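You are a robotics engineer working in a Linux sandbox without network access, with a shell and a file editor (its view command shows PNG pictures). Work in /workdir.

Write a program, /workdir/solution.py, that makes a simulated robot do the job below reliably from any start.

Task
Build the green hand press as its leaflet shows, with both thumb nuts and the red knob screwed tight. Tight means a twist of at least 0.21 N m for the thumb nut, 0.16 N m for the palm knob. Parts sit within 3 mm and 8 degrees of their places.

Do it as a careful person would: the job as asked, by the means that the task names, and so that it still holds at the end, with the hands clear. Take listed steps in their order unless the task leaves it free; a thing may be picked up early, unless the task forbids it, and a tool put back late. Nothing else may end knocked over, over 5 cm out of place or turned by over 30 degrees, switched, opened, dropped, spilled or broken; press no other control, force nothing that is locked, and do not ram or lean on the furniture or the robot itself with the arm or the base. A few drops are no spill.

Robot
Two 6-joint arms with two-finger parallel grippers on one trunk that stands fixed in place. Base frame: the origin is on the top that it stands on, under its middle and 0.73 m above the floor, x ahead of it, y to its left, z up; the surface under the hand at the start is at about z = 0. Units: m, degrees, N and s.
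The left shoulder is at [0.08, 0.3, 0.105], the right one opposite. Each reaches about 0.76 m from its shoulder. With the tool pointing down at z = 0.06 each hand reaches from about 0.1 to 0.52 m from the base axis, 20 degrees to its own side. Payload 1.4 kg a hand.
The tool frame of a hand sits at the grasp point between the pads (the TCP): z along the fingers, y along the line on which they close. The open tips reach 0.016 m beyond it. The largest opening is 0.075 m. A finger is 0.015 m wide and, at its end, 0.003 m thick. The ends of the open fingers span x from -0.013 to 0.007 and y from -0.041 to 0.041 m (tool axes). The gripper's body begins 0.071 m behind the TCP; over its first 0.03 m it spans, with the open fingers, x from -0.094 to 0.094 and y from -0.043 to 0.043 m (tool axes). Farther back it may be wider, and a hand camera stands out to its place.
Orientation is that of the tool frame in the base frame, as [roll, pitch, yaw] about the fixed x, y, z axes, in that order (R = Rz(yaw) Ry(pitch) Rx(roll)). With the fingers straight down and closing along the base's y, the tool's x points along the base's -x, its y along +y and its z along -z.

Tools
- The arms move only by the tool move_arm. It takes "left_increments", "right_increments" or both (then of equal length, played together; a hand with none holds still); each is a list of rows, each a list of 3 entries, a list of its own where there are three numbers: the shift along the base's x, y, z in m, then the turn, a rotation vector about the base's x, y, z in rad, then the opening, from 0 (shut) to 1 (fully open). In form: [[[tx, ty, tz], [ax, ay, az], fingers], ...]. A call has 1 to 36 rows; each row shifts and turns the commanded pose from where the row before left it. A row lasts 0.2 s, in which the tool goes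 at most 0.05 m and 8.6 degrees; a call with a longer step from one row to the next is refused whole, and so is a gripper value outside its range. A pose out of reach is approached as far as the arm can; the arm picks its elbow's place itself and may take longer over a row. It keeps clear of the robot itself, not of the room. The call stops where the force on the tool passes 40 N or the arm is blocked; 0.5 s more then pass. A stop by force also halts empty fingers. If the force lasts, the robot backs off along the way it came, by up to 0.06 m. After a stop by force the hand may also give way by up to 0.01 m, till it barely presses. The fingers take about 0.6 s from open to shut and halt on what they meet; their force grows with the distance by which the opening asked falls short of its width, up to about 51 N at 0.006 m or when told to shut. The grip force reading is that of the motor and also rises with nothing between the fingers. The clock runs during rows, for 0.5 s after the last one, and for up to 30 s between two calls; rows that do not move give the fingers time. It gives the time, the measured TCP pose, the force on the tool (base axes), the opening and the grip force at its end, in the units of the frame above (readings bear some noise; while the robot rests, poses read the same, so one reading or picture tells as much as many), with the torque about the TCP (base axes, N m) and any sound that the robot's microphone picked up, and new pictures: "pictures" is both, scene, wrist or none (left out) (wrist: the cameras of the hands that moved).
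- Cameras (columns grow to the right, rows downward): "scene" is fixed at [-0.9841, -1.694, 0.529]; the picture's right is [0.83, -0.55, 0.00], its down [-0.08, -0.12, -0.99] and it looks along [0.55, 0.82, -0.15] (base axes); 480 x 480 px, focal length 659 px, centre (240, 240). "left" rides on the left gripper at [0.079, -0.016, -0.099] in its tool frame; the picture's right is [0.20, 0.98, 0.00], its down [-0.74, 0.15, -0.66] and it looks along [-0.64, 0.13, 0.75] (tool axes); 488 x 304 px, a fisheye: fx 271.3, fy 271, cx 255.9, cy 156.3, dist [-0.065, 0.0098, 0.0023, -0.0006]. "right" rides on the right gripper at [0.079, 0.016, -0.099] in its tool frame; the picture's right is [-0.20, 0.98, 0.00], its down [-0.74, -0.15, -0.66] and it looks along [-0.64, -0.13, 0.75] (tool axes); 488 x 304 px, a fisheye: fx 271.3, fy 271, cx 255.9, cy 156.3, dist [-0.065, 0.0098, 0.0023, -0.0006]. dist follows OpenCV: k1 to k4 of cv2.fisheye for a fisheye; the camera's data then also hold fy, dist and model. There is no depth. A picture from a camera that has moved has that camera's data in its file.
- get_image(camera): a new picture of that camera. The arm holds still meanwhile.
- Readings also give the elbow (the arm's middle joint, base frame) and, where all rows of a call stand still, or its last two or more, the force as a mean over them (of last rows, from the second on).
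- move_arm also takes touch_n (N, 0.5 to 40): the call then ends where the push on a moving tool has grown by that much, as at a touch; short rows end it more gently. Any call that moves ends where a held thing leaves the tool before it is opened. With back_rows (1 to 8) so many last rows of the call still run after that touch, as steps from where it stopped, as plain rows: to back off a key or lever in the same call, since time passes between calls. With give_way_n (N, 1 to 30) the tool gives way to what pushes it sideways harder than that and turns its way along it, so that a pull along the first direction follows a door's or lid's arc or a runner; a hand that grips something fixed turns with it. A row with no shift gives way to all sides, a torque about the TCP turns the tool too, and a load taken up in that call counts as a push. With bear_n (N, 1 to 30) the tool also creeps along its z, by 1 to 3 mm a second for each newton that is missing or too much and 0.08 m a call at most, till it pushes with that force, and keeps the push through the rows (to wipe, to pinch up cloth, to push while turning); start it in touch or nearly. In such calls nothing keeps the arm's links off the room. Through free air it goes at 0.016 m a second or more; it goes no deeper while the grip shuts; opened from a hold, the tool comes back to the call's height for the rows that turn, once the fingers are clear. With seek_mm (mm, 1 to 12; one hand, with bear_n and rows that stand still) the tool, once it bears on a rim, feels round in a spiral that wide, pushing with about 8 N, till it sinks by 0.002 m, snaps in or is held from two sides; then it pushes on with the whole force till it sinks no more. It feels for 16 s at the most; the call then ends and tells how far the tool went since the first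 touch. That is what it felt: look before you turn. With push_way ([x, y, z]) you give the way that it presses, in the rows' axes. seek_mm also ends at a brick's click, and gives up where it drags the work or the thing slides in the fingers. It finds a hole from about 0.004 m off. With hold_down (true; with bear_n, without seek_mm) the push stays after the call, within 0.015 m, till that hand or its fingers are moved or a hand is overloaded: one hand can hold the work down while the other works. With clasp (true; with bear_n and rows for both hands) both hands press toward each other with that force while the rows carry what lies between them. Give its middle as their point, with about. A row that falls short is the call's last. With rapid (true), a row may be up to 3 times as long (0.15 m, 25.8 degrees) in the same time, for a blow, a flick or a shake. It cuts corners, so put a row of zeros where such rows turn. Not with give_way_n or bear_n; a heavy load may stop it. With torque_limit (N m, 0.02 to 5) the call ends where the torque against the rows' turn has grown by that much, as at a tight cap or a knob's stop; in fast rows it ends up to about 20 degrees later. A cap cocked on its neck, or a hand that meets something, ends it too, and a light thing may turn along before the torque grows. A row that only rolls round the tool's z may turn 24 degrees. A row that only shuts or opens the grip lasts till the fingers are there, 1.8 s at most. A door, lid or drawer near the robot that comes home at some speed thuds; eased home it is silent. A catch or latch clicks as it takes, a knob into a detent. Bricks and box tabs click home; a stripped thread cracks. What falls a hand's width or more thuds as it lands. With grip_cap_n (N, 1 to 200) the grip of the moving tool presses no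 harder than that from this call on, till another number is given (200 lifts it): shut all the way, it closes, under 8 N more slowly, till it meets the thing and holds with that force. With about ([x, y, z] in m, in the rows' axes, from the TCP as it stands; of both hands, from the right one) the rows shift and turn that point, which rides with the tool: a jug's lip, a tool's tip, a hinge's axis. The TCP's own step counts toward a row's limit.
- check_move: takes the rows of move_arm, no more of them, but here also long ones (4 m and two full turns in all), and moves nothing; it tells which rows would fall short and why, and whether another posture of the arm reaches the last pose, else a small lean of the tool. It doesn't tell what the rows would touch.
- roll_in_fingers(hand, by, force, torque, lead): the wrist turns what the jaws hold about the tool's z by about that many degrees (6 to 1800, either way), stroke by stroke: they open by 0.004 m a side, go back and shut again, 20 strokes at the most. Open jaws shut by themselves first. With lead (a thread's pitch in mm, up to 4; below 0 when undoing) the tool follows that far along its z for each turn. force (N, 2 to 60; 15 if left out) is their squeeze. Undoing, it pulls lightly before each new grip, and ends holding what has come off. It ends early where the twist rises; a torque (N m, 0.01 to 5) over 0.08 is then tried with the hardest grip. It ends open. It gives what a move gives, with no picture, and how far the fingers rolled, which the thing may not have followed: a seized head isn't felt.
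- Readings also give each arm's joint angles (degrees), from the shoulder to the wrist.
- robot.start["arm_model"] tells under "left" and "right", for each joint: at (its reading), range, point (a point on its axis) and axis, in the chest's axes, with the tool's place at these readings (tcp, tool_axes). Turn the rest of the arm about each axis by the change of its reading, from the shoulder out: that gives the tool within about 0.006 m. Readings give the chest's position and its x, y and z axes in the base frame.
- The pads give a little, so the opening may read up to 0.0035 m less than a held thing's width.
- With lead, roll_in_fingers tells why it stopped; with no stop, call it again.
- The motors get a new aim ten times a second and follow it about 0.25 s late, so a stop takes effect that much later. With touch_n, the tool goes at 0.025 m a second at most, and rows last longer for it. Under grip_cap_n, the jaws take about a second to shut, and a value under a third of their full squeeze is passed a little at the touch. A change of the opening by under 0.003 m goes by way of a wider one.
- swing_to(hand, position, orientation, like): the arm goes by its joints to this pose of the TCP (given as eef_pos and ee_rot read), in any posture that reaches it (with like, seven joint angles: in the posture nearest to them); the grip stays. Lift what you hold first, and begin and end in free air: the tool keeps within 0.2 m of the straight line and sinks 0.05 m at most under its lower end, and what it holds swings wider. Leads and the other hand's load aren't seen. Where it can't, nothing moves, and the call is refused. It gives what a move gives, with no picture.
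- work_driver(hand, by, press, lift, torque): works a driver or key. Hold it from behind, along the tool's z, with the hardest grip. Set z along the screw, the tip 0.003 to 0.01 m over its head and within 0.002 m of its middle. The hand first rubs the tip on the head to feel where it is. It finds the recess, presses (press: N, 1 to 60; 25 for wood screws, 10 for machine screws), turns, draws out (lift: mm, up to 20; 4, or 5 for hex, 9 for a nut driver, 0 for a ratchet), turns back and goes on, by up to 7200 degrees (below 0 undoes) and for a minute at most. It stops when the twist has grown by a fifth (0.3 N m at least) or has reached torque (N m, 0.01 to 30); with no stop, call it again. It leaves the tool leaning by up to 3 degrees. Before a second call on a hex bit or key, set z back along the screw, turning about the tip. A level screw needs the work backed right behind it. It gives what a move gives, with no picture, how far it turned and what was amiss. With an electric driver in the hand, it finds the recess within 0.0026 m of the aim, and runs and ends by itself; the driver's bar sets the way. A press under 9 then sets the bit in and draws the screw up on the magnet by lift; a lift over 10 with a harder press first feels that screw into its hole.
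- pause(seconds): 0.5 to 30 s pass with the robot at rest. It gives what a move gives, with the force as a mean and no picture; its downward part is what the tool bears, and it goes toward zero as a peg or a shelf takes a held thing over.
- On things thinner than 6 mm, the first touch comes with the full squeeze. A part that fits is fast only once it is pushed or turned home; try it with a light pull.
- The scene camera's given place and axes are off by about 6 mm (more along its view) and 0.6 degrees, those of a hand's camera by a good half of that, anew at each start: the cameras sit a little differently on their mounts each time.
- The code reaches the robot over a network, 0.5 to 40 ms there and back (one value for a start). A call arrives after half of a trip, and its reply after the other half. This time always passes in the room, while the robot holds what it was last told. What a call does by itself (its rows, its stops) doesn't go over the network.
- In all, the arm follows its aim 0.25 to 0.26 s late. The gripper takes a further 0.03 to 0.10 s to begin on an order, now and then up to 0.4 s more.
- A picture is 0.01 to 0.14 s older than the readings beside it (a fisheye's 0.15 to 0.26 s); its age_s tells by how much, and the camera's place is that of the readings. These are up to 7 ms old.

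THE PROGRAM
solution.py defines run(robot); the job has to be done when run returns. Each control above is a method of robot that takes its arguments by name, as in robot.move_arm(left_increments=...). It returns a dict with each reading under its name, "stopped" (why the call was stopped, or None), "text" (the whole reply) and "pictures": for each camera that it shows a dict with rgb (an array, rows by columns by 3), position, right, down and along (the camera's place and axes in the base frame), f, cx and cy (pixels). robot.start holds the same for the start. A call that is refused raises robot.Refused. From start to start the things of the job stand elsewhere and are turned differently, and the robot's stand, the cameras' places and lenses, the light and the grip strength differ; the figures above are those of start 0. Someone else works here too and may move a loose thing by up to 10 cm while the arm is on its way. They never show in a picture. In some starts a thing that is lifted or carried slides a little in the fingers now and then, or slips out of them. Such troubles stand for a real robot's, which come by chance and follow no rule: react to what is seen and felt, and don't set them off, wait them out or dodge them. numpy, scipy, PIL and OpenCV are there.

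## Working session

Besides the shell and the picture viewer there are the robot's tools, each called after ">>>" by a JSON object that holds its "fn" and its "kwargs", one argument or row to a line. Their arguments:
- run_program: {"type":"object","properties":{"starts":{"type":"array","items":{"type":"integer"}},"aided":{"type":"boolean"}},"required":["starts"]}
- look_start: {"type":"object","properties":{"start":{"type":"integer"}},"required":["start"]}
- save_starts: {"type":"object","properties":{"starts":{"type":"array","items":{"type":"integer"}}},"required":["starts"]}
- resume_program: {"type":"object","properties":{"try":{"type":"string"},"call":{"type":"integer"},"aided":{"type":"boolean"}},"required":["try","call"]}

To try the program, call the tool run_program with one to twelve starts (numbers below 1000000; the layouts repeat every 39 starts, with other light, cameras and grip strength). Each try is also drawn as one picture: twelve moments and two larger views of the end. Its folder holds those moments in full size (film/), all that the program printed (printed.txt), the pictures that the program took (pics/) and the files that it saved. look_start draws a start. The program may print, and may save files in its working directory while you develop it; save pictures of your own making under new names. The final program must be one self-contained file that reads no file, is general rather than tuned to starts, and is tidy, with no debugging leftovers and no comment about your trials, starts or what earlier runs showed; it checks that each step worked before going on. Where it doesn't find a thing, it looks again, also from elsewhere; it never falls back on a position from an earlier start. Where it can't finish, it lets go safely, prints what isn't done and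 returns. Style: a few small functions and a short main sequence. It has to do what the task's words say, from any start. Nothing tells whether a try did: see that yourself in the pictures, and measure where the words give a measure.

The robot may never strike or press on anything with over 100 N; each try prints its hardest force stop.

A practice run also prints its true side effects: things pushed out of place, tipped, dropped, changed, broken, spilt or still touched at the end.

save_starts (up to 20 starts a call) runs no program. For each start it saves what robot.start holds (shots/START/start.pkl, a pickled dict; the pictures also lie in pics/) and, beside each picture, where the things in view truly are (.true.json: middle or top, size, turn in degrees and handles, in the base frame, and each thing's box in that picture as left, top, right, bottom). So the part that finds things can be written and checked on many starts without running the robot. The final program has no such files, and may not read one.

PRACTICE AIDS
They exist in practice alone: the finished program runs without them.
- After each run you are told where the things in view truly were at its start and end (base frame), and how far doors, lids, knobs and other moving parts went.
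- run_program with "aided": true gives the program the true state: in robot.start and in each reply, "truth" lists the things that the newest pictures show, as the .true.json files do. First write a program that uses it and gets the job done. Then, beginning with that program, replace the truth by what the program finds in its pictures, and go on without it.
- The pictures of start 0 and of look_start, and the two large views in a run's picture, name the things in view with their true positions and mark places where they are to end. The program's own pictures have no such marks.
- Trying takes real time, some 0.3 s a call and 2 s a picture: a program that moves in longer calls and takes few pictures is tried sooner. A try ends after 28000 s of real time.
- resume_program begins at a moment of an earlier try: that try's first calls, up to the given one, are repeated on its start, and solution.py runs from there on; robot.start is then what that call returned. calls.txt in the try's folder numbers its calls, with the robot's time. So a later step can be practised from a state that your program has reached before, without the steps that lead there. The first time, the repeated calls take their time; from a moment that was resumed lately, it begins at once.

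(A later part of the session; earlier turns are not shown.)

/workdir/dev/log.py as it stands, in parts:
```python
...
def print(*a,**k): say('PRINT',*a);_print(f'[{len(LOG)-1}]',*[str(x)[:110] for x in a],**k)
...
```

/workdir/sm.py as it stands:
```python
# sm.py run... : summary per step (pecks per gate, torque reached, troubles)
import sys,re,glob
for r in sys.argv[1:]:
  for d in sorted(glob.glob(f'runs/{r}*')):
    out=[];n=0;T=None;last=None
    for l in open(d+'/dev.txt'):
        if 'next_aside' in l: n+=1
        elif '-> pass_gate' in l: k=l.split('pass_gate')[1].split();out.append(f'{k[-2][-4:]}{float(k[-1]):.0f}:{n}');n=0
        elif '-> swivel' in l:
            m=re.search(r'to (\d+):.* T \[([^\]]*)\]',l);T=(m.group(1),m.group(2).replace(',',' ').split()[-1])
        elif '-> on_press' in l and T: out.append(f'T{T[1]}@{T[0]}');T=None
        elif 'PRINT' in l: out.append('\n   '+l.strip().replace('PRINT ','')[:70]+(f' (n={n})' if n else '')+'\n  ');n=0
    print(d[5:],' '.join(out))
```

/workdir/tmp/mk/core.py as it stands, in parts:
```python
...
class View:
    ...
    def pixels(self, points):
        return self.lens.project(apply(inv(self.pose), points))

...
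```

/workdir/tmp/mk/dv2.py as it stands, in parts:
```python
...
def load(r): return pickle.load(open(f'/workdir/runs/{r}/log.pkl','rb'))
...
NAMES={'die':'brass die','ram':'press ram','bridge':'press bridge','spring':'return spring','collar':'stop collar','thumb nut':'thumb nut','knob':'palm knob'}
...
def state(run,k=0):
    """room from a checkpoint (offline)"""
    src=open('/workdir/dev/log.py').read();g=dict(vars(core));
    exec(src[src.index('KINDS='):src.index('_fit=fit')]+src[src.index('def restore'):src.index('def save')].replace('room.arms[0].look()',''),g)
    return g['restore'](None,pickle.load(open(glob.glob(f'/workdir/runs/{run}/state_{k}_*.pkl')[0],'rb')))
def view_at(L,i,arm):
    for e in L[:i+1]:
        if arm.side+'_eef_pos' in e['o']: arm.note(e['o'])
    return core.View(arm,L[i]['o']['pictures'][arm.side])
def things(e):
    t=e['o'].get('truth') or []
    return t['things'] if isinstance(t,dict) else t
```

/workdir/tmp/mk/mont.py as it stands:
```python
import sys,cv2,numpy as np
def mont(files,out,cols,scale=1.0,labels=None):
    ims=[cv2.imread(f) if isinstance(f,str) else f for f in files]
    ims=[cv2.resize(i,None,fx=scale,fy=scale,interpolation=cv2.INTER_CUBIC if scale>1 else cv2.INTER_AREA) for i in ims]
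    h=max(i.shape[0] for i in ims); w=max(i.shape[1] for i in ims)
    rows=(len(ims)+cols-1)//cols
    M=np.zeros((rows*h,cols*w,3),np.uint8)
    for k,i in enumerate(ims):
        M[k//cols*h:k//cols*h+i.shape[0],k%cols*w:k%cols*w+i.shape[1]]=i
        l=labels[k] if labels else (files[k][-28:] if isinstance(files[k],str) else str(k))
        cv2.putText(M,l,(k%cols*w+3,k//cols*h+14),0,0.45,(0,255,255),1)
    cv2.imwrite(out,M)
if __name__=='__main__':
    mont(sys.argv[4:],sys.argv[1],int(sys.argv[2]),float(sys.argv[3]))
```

>>> {"fn": "run_program", "kwargs": {
  "starts": [3,7,9,12],
  "aided": true
}}

```text
start 3: the program ran to its end; ended at 559 s after 293 calls; force stops 0; side effects: none; picture: runs/035_start3/film.png
truly, at the start (base frame, m): brass die middle [0.411, 0.416, 0.008], turned -171.0 degrees; press ram middle [0.455, 0.293, 0.045], turned -108.0 degrees; press bridge middle [0.467, 0.009, 0.006], turned 69.0 degrees; return spring middle [0.258, 0.424, 0.025], turned -34.0 degrees; stop collar middle [0.277, 0.167, 0.006], turned 154.0 degrees; return spring middle [0.247, 0.296, 0.025], turned 141.0 degrees; stop collar middle [0.157, 0.193, 0.006], turned -45.0 degrees; thumb nut middle [0.426, 0.164, 0.007], turned 12.0 degrees; thumb nut middle [0.294, 0.028, 0.007], turned -142.0 degrees; palm knob middle [0.293, -0.115, 0.015], turned 149.0 degrees; separator drum middle [0.455, -0.254, 0.031], turned -86.0 degrees; orange rotor middle [0.273, -0.262, 0.013], turned -70.0 degrees; rotor nut middle [0.243, -0.357, 0.007], turned 90.0 degrees; catch cup middle [0.468, -0.482, 0.028], turned 90.0 degrees; gate rest middle [0.238, -0.452, 0.007], turned 0.0 degrees; hand press leaflet middle [0.626, 0.162, 0.133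], turned -93.0 degrees
truly, at the end (base frame, m): 
[78] DROP knob h112 tilt8 [ -46. -121.   18.] 56
[105] DROP thumb nut h109 tilt14 [119.  48.   7.] 0
[133] DROP ram h109 tilt8 [-52. -22.  45.] 0
[162] DROP collar h109 tilt11 [-47. -40.   6.] 180
[166] the thumb nut is not where it was seen
[196] DROP die h107 tilt5 [  6. -35.   8.] 0
[223] DROP bridge h102 tilt9 [-45. -23.   6.] 0
[227] the thumb nut is not where it was seen
[255] DROP ram h109 tilt36 None None
[260] the thumb nut is not where it was seen
[267] the thumb nut is not where it was seen

start 7: the program ran to its end; ended at 509 s after 272 calls; force stops 0; side effects: none; picture: runs/035_start7/film.png
truly, at the start (base frame, m): brass die middle [0.23, 0.089, 0.008], turned -78.0 degrees; press ram middle [0.155, 0.362, 0.045], turned -85.0 degrees; press bridge middle [0.444, -0.059, 0.006], turned 36.0 degrees; return spring middle [0.45, 0.231, 0.025], turned 141.0 degrees; stop collar middle [0.236, 0.363, 0.006], turned 94.0 degrees; return spring middle [0.403, 0.294, 0.025], turned -103.0 degrees; stop collar middle [0.45, 0.143, 0.006], turned -69.0 degrees; thumb nut middle [0.491, 0.357, 0.007], turned 57.0 degrees; thumb nut middle [0.354, 0.075, 0.007], turned -157.0 degrees; palm knob middle [0.246, 0.199, 0.015], turned 45.0 degrees; separator drum middle [0.455, -0.254, 0.031], turned -86.0 degrees; orange rotor middle [0.273, -0.262, 0.013], turned -70.0 degrees; rotor nut middle [0.243, -0.357, 0.007], turned 90.0 degrees; catch cup middle [0.468, -0.482, 0.028], turned 90.0 degrees; hand press leaflet middle [0.624, 0.184, 0.133], turned -90.0 degrees; gate rest middle [0.238, -0.452, 0.007], turned 0.0 degrees
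truly, at the end (base frame, m): 
[78] DROP knob h110 tilt12 [-15. -93.  15.] 180
[106] DROP thumb nut h108 tilt13 [ 69. -48.   7.] 180
[136] DROP ram h109 tilt13 [112. -82.  16.] 90
[163] DROP collar h109 tilt12 [ 53. -72.   6.] 180
[193] DROP thumb nut h109 tilt8 [-62. -91.   7.] 180
[220] DROP die h109 tilt11 [-38. -35.   8.] 0
[247] DROP bridge h107 tilt12 None None

start 9: the program ran to its end; ended at 739 s after 365 calls; force stops 0; side effects: none; picture: runs/035_start9/film.png
truly, at the start (base frame, m): brass die middle [0.116, 0.122, 0.008], turned -142.0 degrees; press ram middle [0.417, 0.22, 0.045], turned 63.0 degrees; press bridge middle [0.373, -0.02, 0.006], turned -101.0 degrees; return spring middle [0.392, 0.365, 0.025], turned 146.0 degrees; stop collar middle [0.192, 0.13, 0.006], turned 6.0 degrees; return spring middle [0.239, 0.106, 0.025], turned 109.0 degrees; thumb nut middle [0.265, 0.26, 0.007], turned 116.0 degrees; thumb nut middle [0.437, 0.049, 0.007], turned 88.0 degrees; palm knob middle [0.127, 0.031, 0.015], turned 14.0 degrees; separator drum middle [0.405, -0.304, 0.031], turned -86.0 degrees; orange rotor middle [0.223, -0.312, 0.013], turned -70.0 degrees; hand press leaflet middle [0.582, 0.138, 0.133], turned -90.0 degrees; spring separator leaflet middle [0.582, -0.472, 0.133], turned -90.0 degrees; catch cup middle [0.418, -0.532, 0.028], turned 90.0 degrees; rotor nut middle [0.193, -0.407, 0.007], turned 90.0 degrees; gate rest middle [0.188, -0.502, 0.007], turned 0.0 degrees
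truly, at the end (base frame, m): brass die middle [0.301, 0.332, 0.008], turned 23.0 degrees; press ram middle [0.143, -0.065, 0.016], turned 98.0 degrees; press bridge middle [0.227, -0.069, 0.026], turned -148.0 degrees; return spring middle [0.239, 0.106, 0.025], turned 109.0 degrees; thumb nut middle [0.446, 0.183, 0.007], turned -30.0 degrees; thumb nut middle [0.182, -0.061, 0.039], turned 20.0 degrees; palm knob middle [0.061, -0.092, 0.02], turned -63.0 degrees; orange rotor middle [0.223, -0.312, 0.013], turned -70.0 degrees; separator drum middle [0.405, -0.304, 0.031], turned -86.0 degrees; rotor nut middle [0.193, -0.407, 0.007], turned 90.0 degrees; gate rest middle [0.188, -0.502, 0.007], turned 0.0 degrees; catch cup middle [0.418, -0.532, 0.028], turned 90.0 degrees; hand press leaflet middle [0.582, 0.138, 0.133], turned -90.0 degrees; spring separator leaflet middle [0.582, -0.472, 0.133], turned -90.0 degrees; feed hopper middle [0.348, -0.637, 0.023], turned 90.0 degrees
[100] DROP knob h109 tilt9 [-114.  -27.   20.] 90
[131] DROP thumb nut h110 tilt15 [-85. -33.   7.] 0
[159] DROP ram h106 tilt8 [-92. -15.  16.] 90
[189] DROP collar h110 tilt11 [ 40. -80.   6.] 180
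[217] DROP thumb nut h108 tilt6 [-66. -27.  39.] 0
[246] DROP die h109 tilt11 [ 6. -8.  8.] 0
[275] DROP bridge h106 tilt12 [-85. -19.  27.] 160
[281] the thumb nut is not where it was seen
[312] DROP thumb nut h112 tilt32 [ 49. -28.   7.] 0
[342] DROP thumb nut h113 tilt33 [ 31. -82.   7.] 180

start 12: the program ran to its end; ended at 538 s after 294 calls; force stops 0; side effects: none; picture: runs/035_start12/film.png
truly, at the start (base frame, m): brass die middle [0.146, -0.033, 0.008], turned 99.0 degrees; press ram middle [0.373, 0.314, 0.045], turned -14.0 degrees; press bridge middle [0.342, -0.11, 0.006], turned -173.0 degrees; return spring middle [0.408, -0.017, 0.025], turned 28.0 degrees; stop collar middle [0.301, -0.03, 0.006], turned 71.0 degrees; return spring middle [0.123, 0.052, 0.025], turned -149.0 degrees; stop collar middle [0.227, 0.22, 0.006], turned -146.0 degrees; thumb nut middle [0.226, 0.023, 0.007], turned 43.0 degrees; thumb nut middle [0.344, 0.023, 0.007], turned 2.0 degrees; palm knob middle [0.169, 0.259, 0.015], turned 173.0 degrees; separator drum middle [0.405, -0.304, 0.031], turned -86.0 degrees; orange rotor middle [0.223, -0.312, 0.013], turned -70.0 degrees; hand press leaflet middle [0.565, 0.134, 0.133], turned -90.0 degrees; spring separator leaflet middle [0.582, -0.472, 0.133], turned -90.0 degrees; catch cup middle [0.418, -0.532, 0.028], turned 90.0 degrees; rotor nut middle [0.193, -0.407, 0.007], turned 90.0 degrees
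truly, at the end (base frame, m): brass die middle [0.279, -0.083, 0.008], turned 23.0 degrees; press ram middle [0.315, 0.207, 0.028], turned -5.0 degrees; press bridge middle [0.367, 0.315, 0.014], turned -166.0 degrees; return spring middle [0.408, -0.017, 0.025], turned 28.0 degrees; stop collar middle [0.319, 0.262, 0.012], turned -129.0 degrees; return spring middle [0.123, 0.052, 0.025], turned -149.0 degrees; stop collar middle [0.227, 0.22, 0.006], turned -146.0 degrees; thumb nut middle [0.418, 0.147, 0.007], turned 157.0 degrees; thumb nut middle [0.211, -0.071, 0.007], turned 100.0 degrees; palm knob middle [0.435, 0.174, 0.02], turned -109.0 degrees; orange rotor middle [0.223, -0.312, 0.013], turned -70.0 degrees; separator drum middle [0.405, -0.304, 0.031], turned -86.0 degrees; rotor nut middle [0.193, -0.407, 0.007], turned 90.0 degrees; gate rest middle [0.188, -0.502, 0.007], turned 0.0 degrees; catch cup middle [0.418, -0.532, 0.028], turned 90.0 degrees; hand press leaflet middle [0.565, 0.134, 0.133], turned -90.0 degrees
[83] DROP knob h112 tilt9 [ 12. -71.  39.] 0
[115] DROP thumb nut h109 tilt11 [ 18. -58.   7.] 180
[143] DROP ram h108 tilt12 [   5. -133.   28.] 74
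[171] DROP collar h108 tilt12 [ 22. -54.  12.] 90
[198] DROP thumb nut h109 tilt12 [-38. -36.   7.] 180
[225] DROP die h106 tilt11 [-16. -63.   8.] 0
[255] DROP bridge h108 tilt13 [ 12. -55.  14.] 90
[259] the knob is not where it was seen
[265] the knob is not where it was seen
[271] the knob is not where it was seen
```

```bash
cd /workdir; export OMP_NUM_THREADS=1; cat > dr1.py <<'E'
from dv2 import *
from core import *
cases=[('3',78,'knob'),('7',78,'knob'),('9',100,'knob'),('7',106,'thumb nut'),('9',131,'thumb nut'),('7',136,'ram'),('12',171,'collar'),('12',255,'bridge')]
ims=[];lab=[]
for r,i,name in cases:
    L=load('035_start'+r);room=state('035_start'+r,0);arm=room.arms[0]
    js=[j for j in range(i,i-14,-1) if L[j]['call']=='get_image'][:2]
    for j in js:
        v=view_at(L,j,arm);t=[x for x in things(L[j]) if x['name']==NAMES[name]]
        t=min(t,key=lambda x:norm(v.pixels(np.array([x['centre']])*1000)[0]-[255,110]))
        u=v.pixels(np.array([t['centre']])*1000)[0].astype(int);h=80 if name in('ram','bridge') else 35
        im=cv2.copyMakeBorder(v.rgb[:,:,::-1],h,h,h,h,0)[u[1]:u[1]+2*h,u[0]:u[0]+2*h]
        ims.append(cv2.resize(cv2.convertScaleAbs(im,alpha=1.4),(320,320),interpolation=cv2.INTER_CUBIC));lab.append(f"{r}:{j} {name} {t['tilt']} y{t['yaw']}")
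    print(t)
mont(ims,'tmp/a.png',4,1,lab)
E
python3 dr1.py; cat tmp/mock8.txt | cut -c1-260
```

```text
{'name': 'palm knob', 'centre': [0.129, -0.156, 0.018], 'size': [0.04, 0.04, 0.029], 'yaw': 141.0, 'tilt': 56, 'foot_top_z': [-0.012, 0.048]}
{'name': 'palm knob', 'centre': [0.22, -0.158, 0.015], 'size': [0.04, 0.04, 0.029], 'yaw': 92.0, 'tilt': 180, 'foot_top_z': [0.0, 0.029]}
{'name': 'palm knob', 'centre': [0.061, -0.092, 0.02], 'size': [0.04, 0.04, 0.029], 'yaw': -63.0, 'tilt': 90, 'foot_top_z': [-0.007, 0.047]}
{'name': 'thumb nut', 'centre': [0.454, 0.352, 0.007], 'size': [0.028, 0.028, 0.014], 'yaw': 157.0, 'tilt': 180, 'foot_top_z': [0.0, 0.014]}
{'name': 'thumb nut', 'centre': [0.12, -0.098, 0.007], 'size': [0.028, 0.028, 0.014], 'yaw': 31.0, 'tilt': 0, 'foot_top_z': [0.0, 0.014]}
{'name': 'press ram', 'centre': [0.467, 0.318, 0.016], 'size': [0.14, 0.032, 0.089], 'yaw': -83.0, 'tilt': 90, 'foot_top_z': [0.0, 0.032]}
{'name': 'stop collar', 'centre': [0.332, 0.286, 0.012], 'size': [0.024, 0.024, 0.012], 'yaw': 59.0, 'tilt': 90, 'foot_top_z': [-0.003, 0.027]}
{'name': 'press bridge', 'centre': [0.367, 0.315, 0.014], 'size': [0.14, 0.028, 0.012], 'yaw': -166.0, 'tilt': 90, 'foot_top_z': [0.0, 0.028]}
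1 die7/20 ring9/-5 blind i ring7/55> ring8/15 ram12/5 llar6/0 llar6/-5r i idge12/15  nut7/0 stroke210/0  nut7/0 stroke210/0 knob12/5 stroke210/0 64s
18 die7/20 ring9/-5 i blind i ring1/55> ring8/15 ram12/5 llar6/0 llar6/0 idge11/-5  nut7/0 stroke210/0  nut7/0 stroke210/0 knob12/10 stroke210/0 71s
33 i die3/20 ring9/-5 blind i ring4/55> ring8/15 ram12/0 llar6/0 llar6/0 idge12/30  nut7/0 stroke210/0  nut7/0 stroke210/0 knob12/0 stroke210/0 74s
32 die6/-30r> die7/20 ring9/-5 ring9/-5 ram12/30 llar6/0 llar6/0 idge12/0  nut7/0 stroke210/0  nut7/0 stroke210/0 knob12/0 stroke210/0 82s
2 i i Rdie0/45> die7/20 ring8/15 ring8/15 blind i ram12/40 llar6/0 llar6/0 i idge12/20  nut7/0 stroke210/5  nut7/20 stroke210/0 knob5/0r> knob12/10 stroke170/5 101s
13 die7/20 ring9/-5 ring9/-5 ram12/0 llar6/0 llar6/0 idge12/10  nut7/0 stroke210/0  nut12/40>  nut7/0 stroke210/0 knob12/5 stroke210/0 71s
21 die7/20 ring9/-5 ring9/-5 ram12/0 llar6/10r llar6/0 idge12/0  nut7/0 stroke210/0  nut7/0 stroke210/0 knob12/0 stroke210/0 69s
4 die7/20 ring9/-5 ring3/-5r> ring9/-5 ram12/0 llar6/0 llar6/0 i idge12/0  nut7/0 stroke210/0  nut7/0 stroke210/0 knob12/0 stroke210/0 54s
20 die11/-10r> die3/15 ring9/-5 ring9/-5 ram12/0 blind llar6/0 llar6/0 i i idge2/35r> idge12/0  nut7/0 stroke210/0  nut7/0 stroke210/0 knob12/-5 stroke210/0 77s
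5 die7/20 ring9/-5r ring9/-5 blind i ram12/45 llar6/0 llar6/0 idge12/5  nut7/0 stroke210/0 i  nut12/40>  nut7/0 stroke210/0 knob12/5 stroke210/0 54s
6 die7/20 ring9/-5 blind i ring12/50> ring8/-5 ram12/5 llar6/0 blind llar6/0 idge10/5  nut7/0 stroke210/0  nut7/0 stroke210/0 knob12/10 stroke210/0 38s
8 die7/20 ring9/-5 ring9/-5 ram12/5 llar6/0 llar6/-10r idge12/10  nut7/0 stroke210/0  nut7/0 stroke210/0 knob12/15 stroke210/0 45s
10 die7/20 ring9/-5 ring9/-5 ram12/0 llar6/0 llar6/0 idge12/5  nut7/0 stroke210/0  nut3/-10 stroke210/0 knob12/5 stroke210/0 46s
11 die7/20 ring9/-5 ring9/-5 ram12/0 llar6/0 blind i llar6/0 idge12/5  nut7/0 stroke210/0  nut7/0 stroke210/0 knob12/5 stroke210/0 38s
14 die7/20r ring8/-10 ring8/15 ram12/15 llar6/0 llar6/0 i idge0/0> i idge12/35  nut7/0 stroke210/0  nut7/20 stroke210/0 knob12/10 stroke140/5 39s
15 die7/20 ring9/-5 ring9/-5 ram12/5 llar6/-5 llar6/0 idge12/10  nut7/0 stroke210/0  nut7/0 stroke210/0 knob12/5 stroke210/0 51s
```

View /workdir/tmp/a.png

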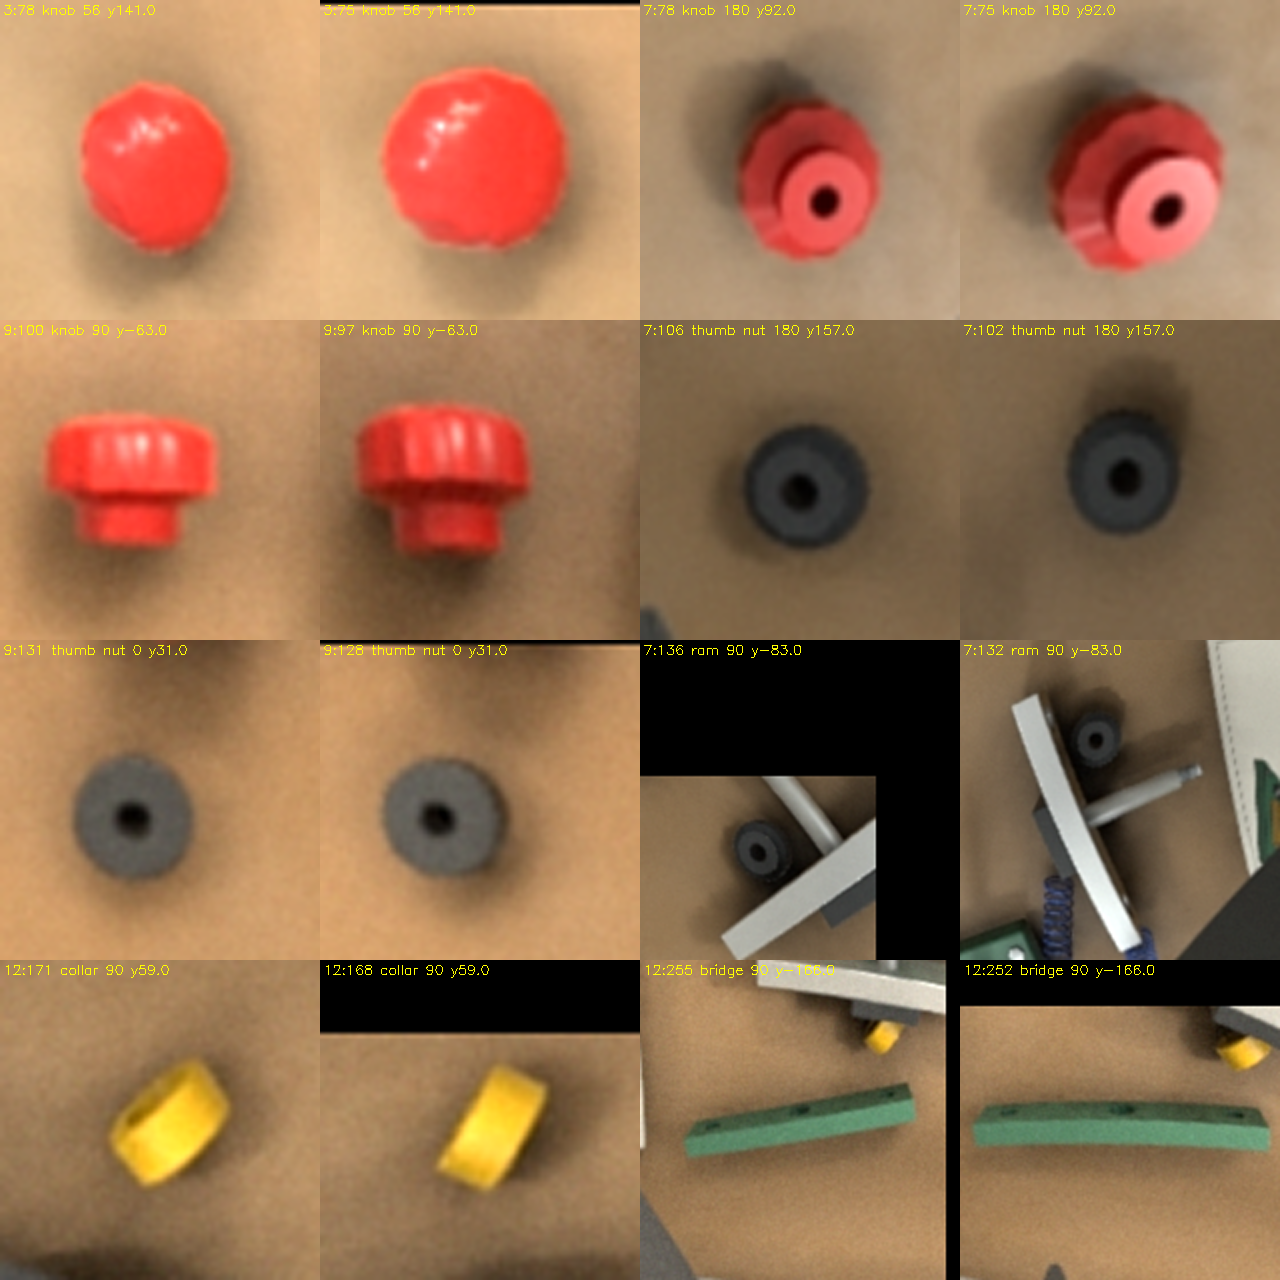

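```bash
cd /workdir; export OMP_NUM_THREADS=1; grep -n "\.round\|nearest_turn\|turned(\|FALLEN\|LYING" src/*.py | cut -c1-190; grep -n "FALLEN\|\.round\|nearest_turn" dev/log.py mock.py dv2.py mp2.py sm.py| cut -c1-120
```

```text
src/10_geom.py:62:def nearest_turn(pose, like, freely):
src/40_parts.py:38:LYING = frame(turn([0, np.pi / 2, 0]), (-25, 0, 9.3))
src/40_parts.py:39:FALLEN = Kind('spring', 'blue', 10, 19, 8, [SPRING.solids[0].moved(LYING)])
src/40_parts.py:136:    yaws = [0] if kind.round else np.arange(0, 180, 5) * DEG
src/60_plan.py:6:    shifts = {DIE: (-16, -8, 0, 8, 16), BRIDGE: (-20, 0, 20), FALLEN: [16]}.get(kind, [0])
src/60_plan.py:17:def turned(pose, freely):
src/60_plan.py:46:    seats = turned(seat_of(step, arm.room.built[0].pose) @ at(z=4), step.kind.round)
src/60_plan.py:65:    poses, direct = turned(part.pose, kind.round), False
src/60_plan.py:71:        there = rate_seat(arm, step, grips)[0].max(1) - 4 * kind.round * (dislike - 2).clip(0)
src/60_plan.py:74:        spots = turned(free_spot(arm, part), True) @ (inv(LYING) if kind is FALLEN else np.eye(4))
src/70_look.py:62:    fits = [fit(view, solids, nearest_turn(pose, poses[-1], False), [15, 15, 15, .06, .06, .06], [view.hand], 5)
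src/70_look.py:100:        for kind in (RAM, BRIDGE, DIE, KNOB, COLLAR, NUT, SPRING, FALLEN):
src/80_work.py:10:    for kind in (SPRING, FALLEN) if part.kind.name == SPRING.name else [part.kind]:
src/80_work.py:15:            spread, moved = [6, 6, 3.5, .008, .008, .001 if kind.round else .08], norm((pose - part.pose)[:2, 3])
src/80_work.py:16:            match = fit(view, kind.solids, nearest_turn(pose, part.pose, kind.round), spread, [view.hand] + others)
src/80_work.py:18:                found.append((match.quality - 0.002 * moved, kind, nearest_turn(match.pose, part.pose, kind.round)))
src/80_work.py:76:    held = nearest_turn(held, np.eye(4), True) if kind.round else held
src/80_work.py:81:    arm.load = Part(SPRING, held @ LYING) if kind is FALLEN else Part(kind, held)
src/80_work.py:96:    spots = turned(free_spot(arm, None), True)
src/85_fit.py:14:    if load.kind.round:
src/85_fit.py:28:    return nearest_turn(seat_of(step, fit_press(view, [(step.kind.solids, held)])), held, step.kind.round)
src/85_fit.py:107:    spread = [1, 1, 4, .01, .01, .001 if kind.round else .01]
src/85_fit.py:125:    seats = turned(seat_of(step, arm.room.built[0].pose) @ at(z=HOLD), True)
src/85_fit.py:146:        self.axis = nearest_turn(home @ at(z=HOLD), arm.chain.tool(posture) @ inv(self.grip), True)
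dev/log.py:19:KINDS=[BASE,DIE,FALLEN,SPRING,RAM,COLLAR,BRIDGE,NUT,KNOB]
dev/log.py:38:    st=dict(built=[(p.kind.name,p.pose) for p in room.built],loose=[('fallen' if p.kind is FALLEN else p.k
dev/log.py:42:    K={k.name:k for k in KINDS};K['fallen']=FALLEN;room=Room();room.floor=st['floor']
dev/log.py:69:traced('find_parts',lambda r,arm,*a:f'wall {arm.room.wall} '+' '.join(f'{"FALLEN" if p.kind is FALLEN else
dev/log.py:70:traced('locate',lambda r,view,part:f'{"FALLEN "*(part.kind is FALLEN)}{sh(part.pose)} true {true_near(part
mock.py:17:core.sight=lambda arm,step:nearest_turn(seat_of(step,arm.room.built[0].pose),arm.tool@arm.load.pose,step.kind
mock.py:59:            OUT.append(f'!!{e}{[p.pose[:2,3].round() for p in room.loose if p.kind is step.kind]}');left.load
mp2.py:20:    print(r,len(V),'wall',room.wall-[x['centre'][1]*1000+754 for x in T if 'drum' in x['name']][0],len(err),np
```

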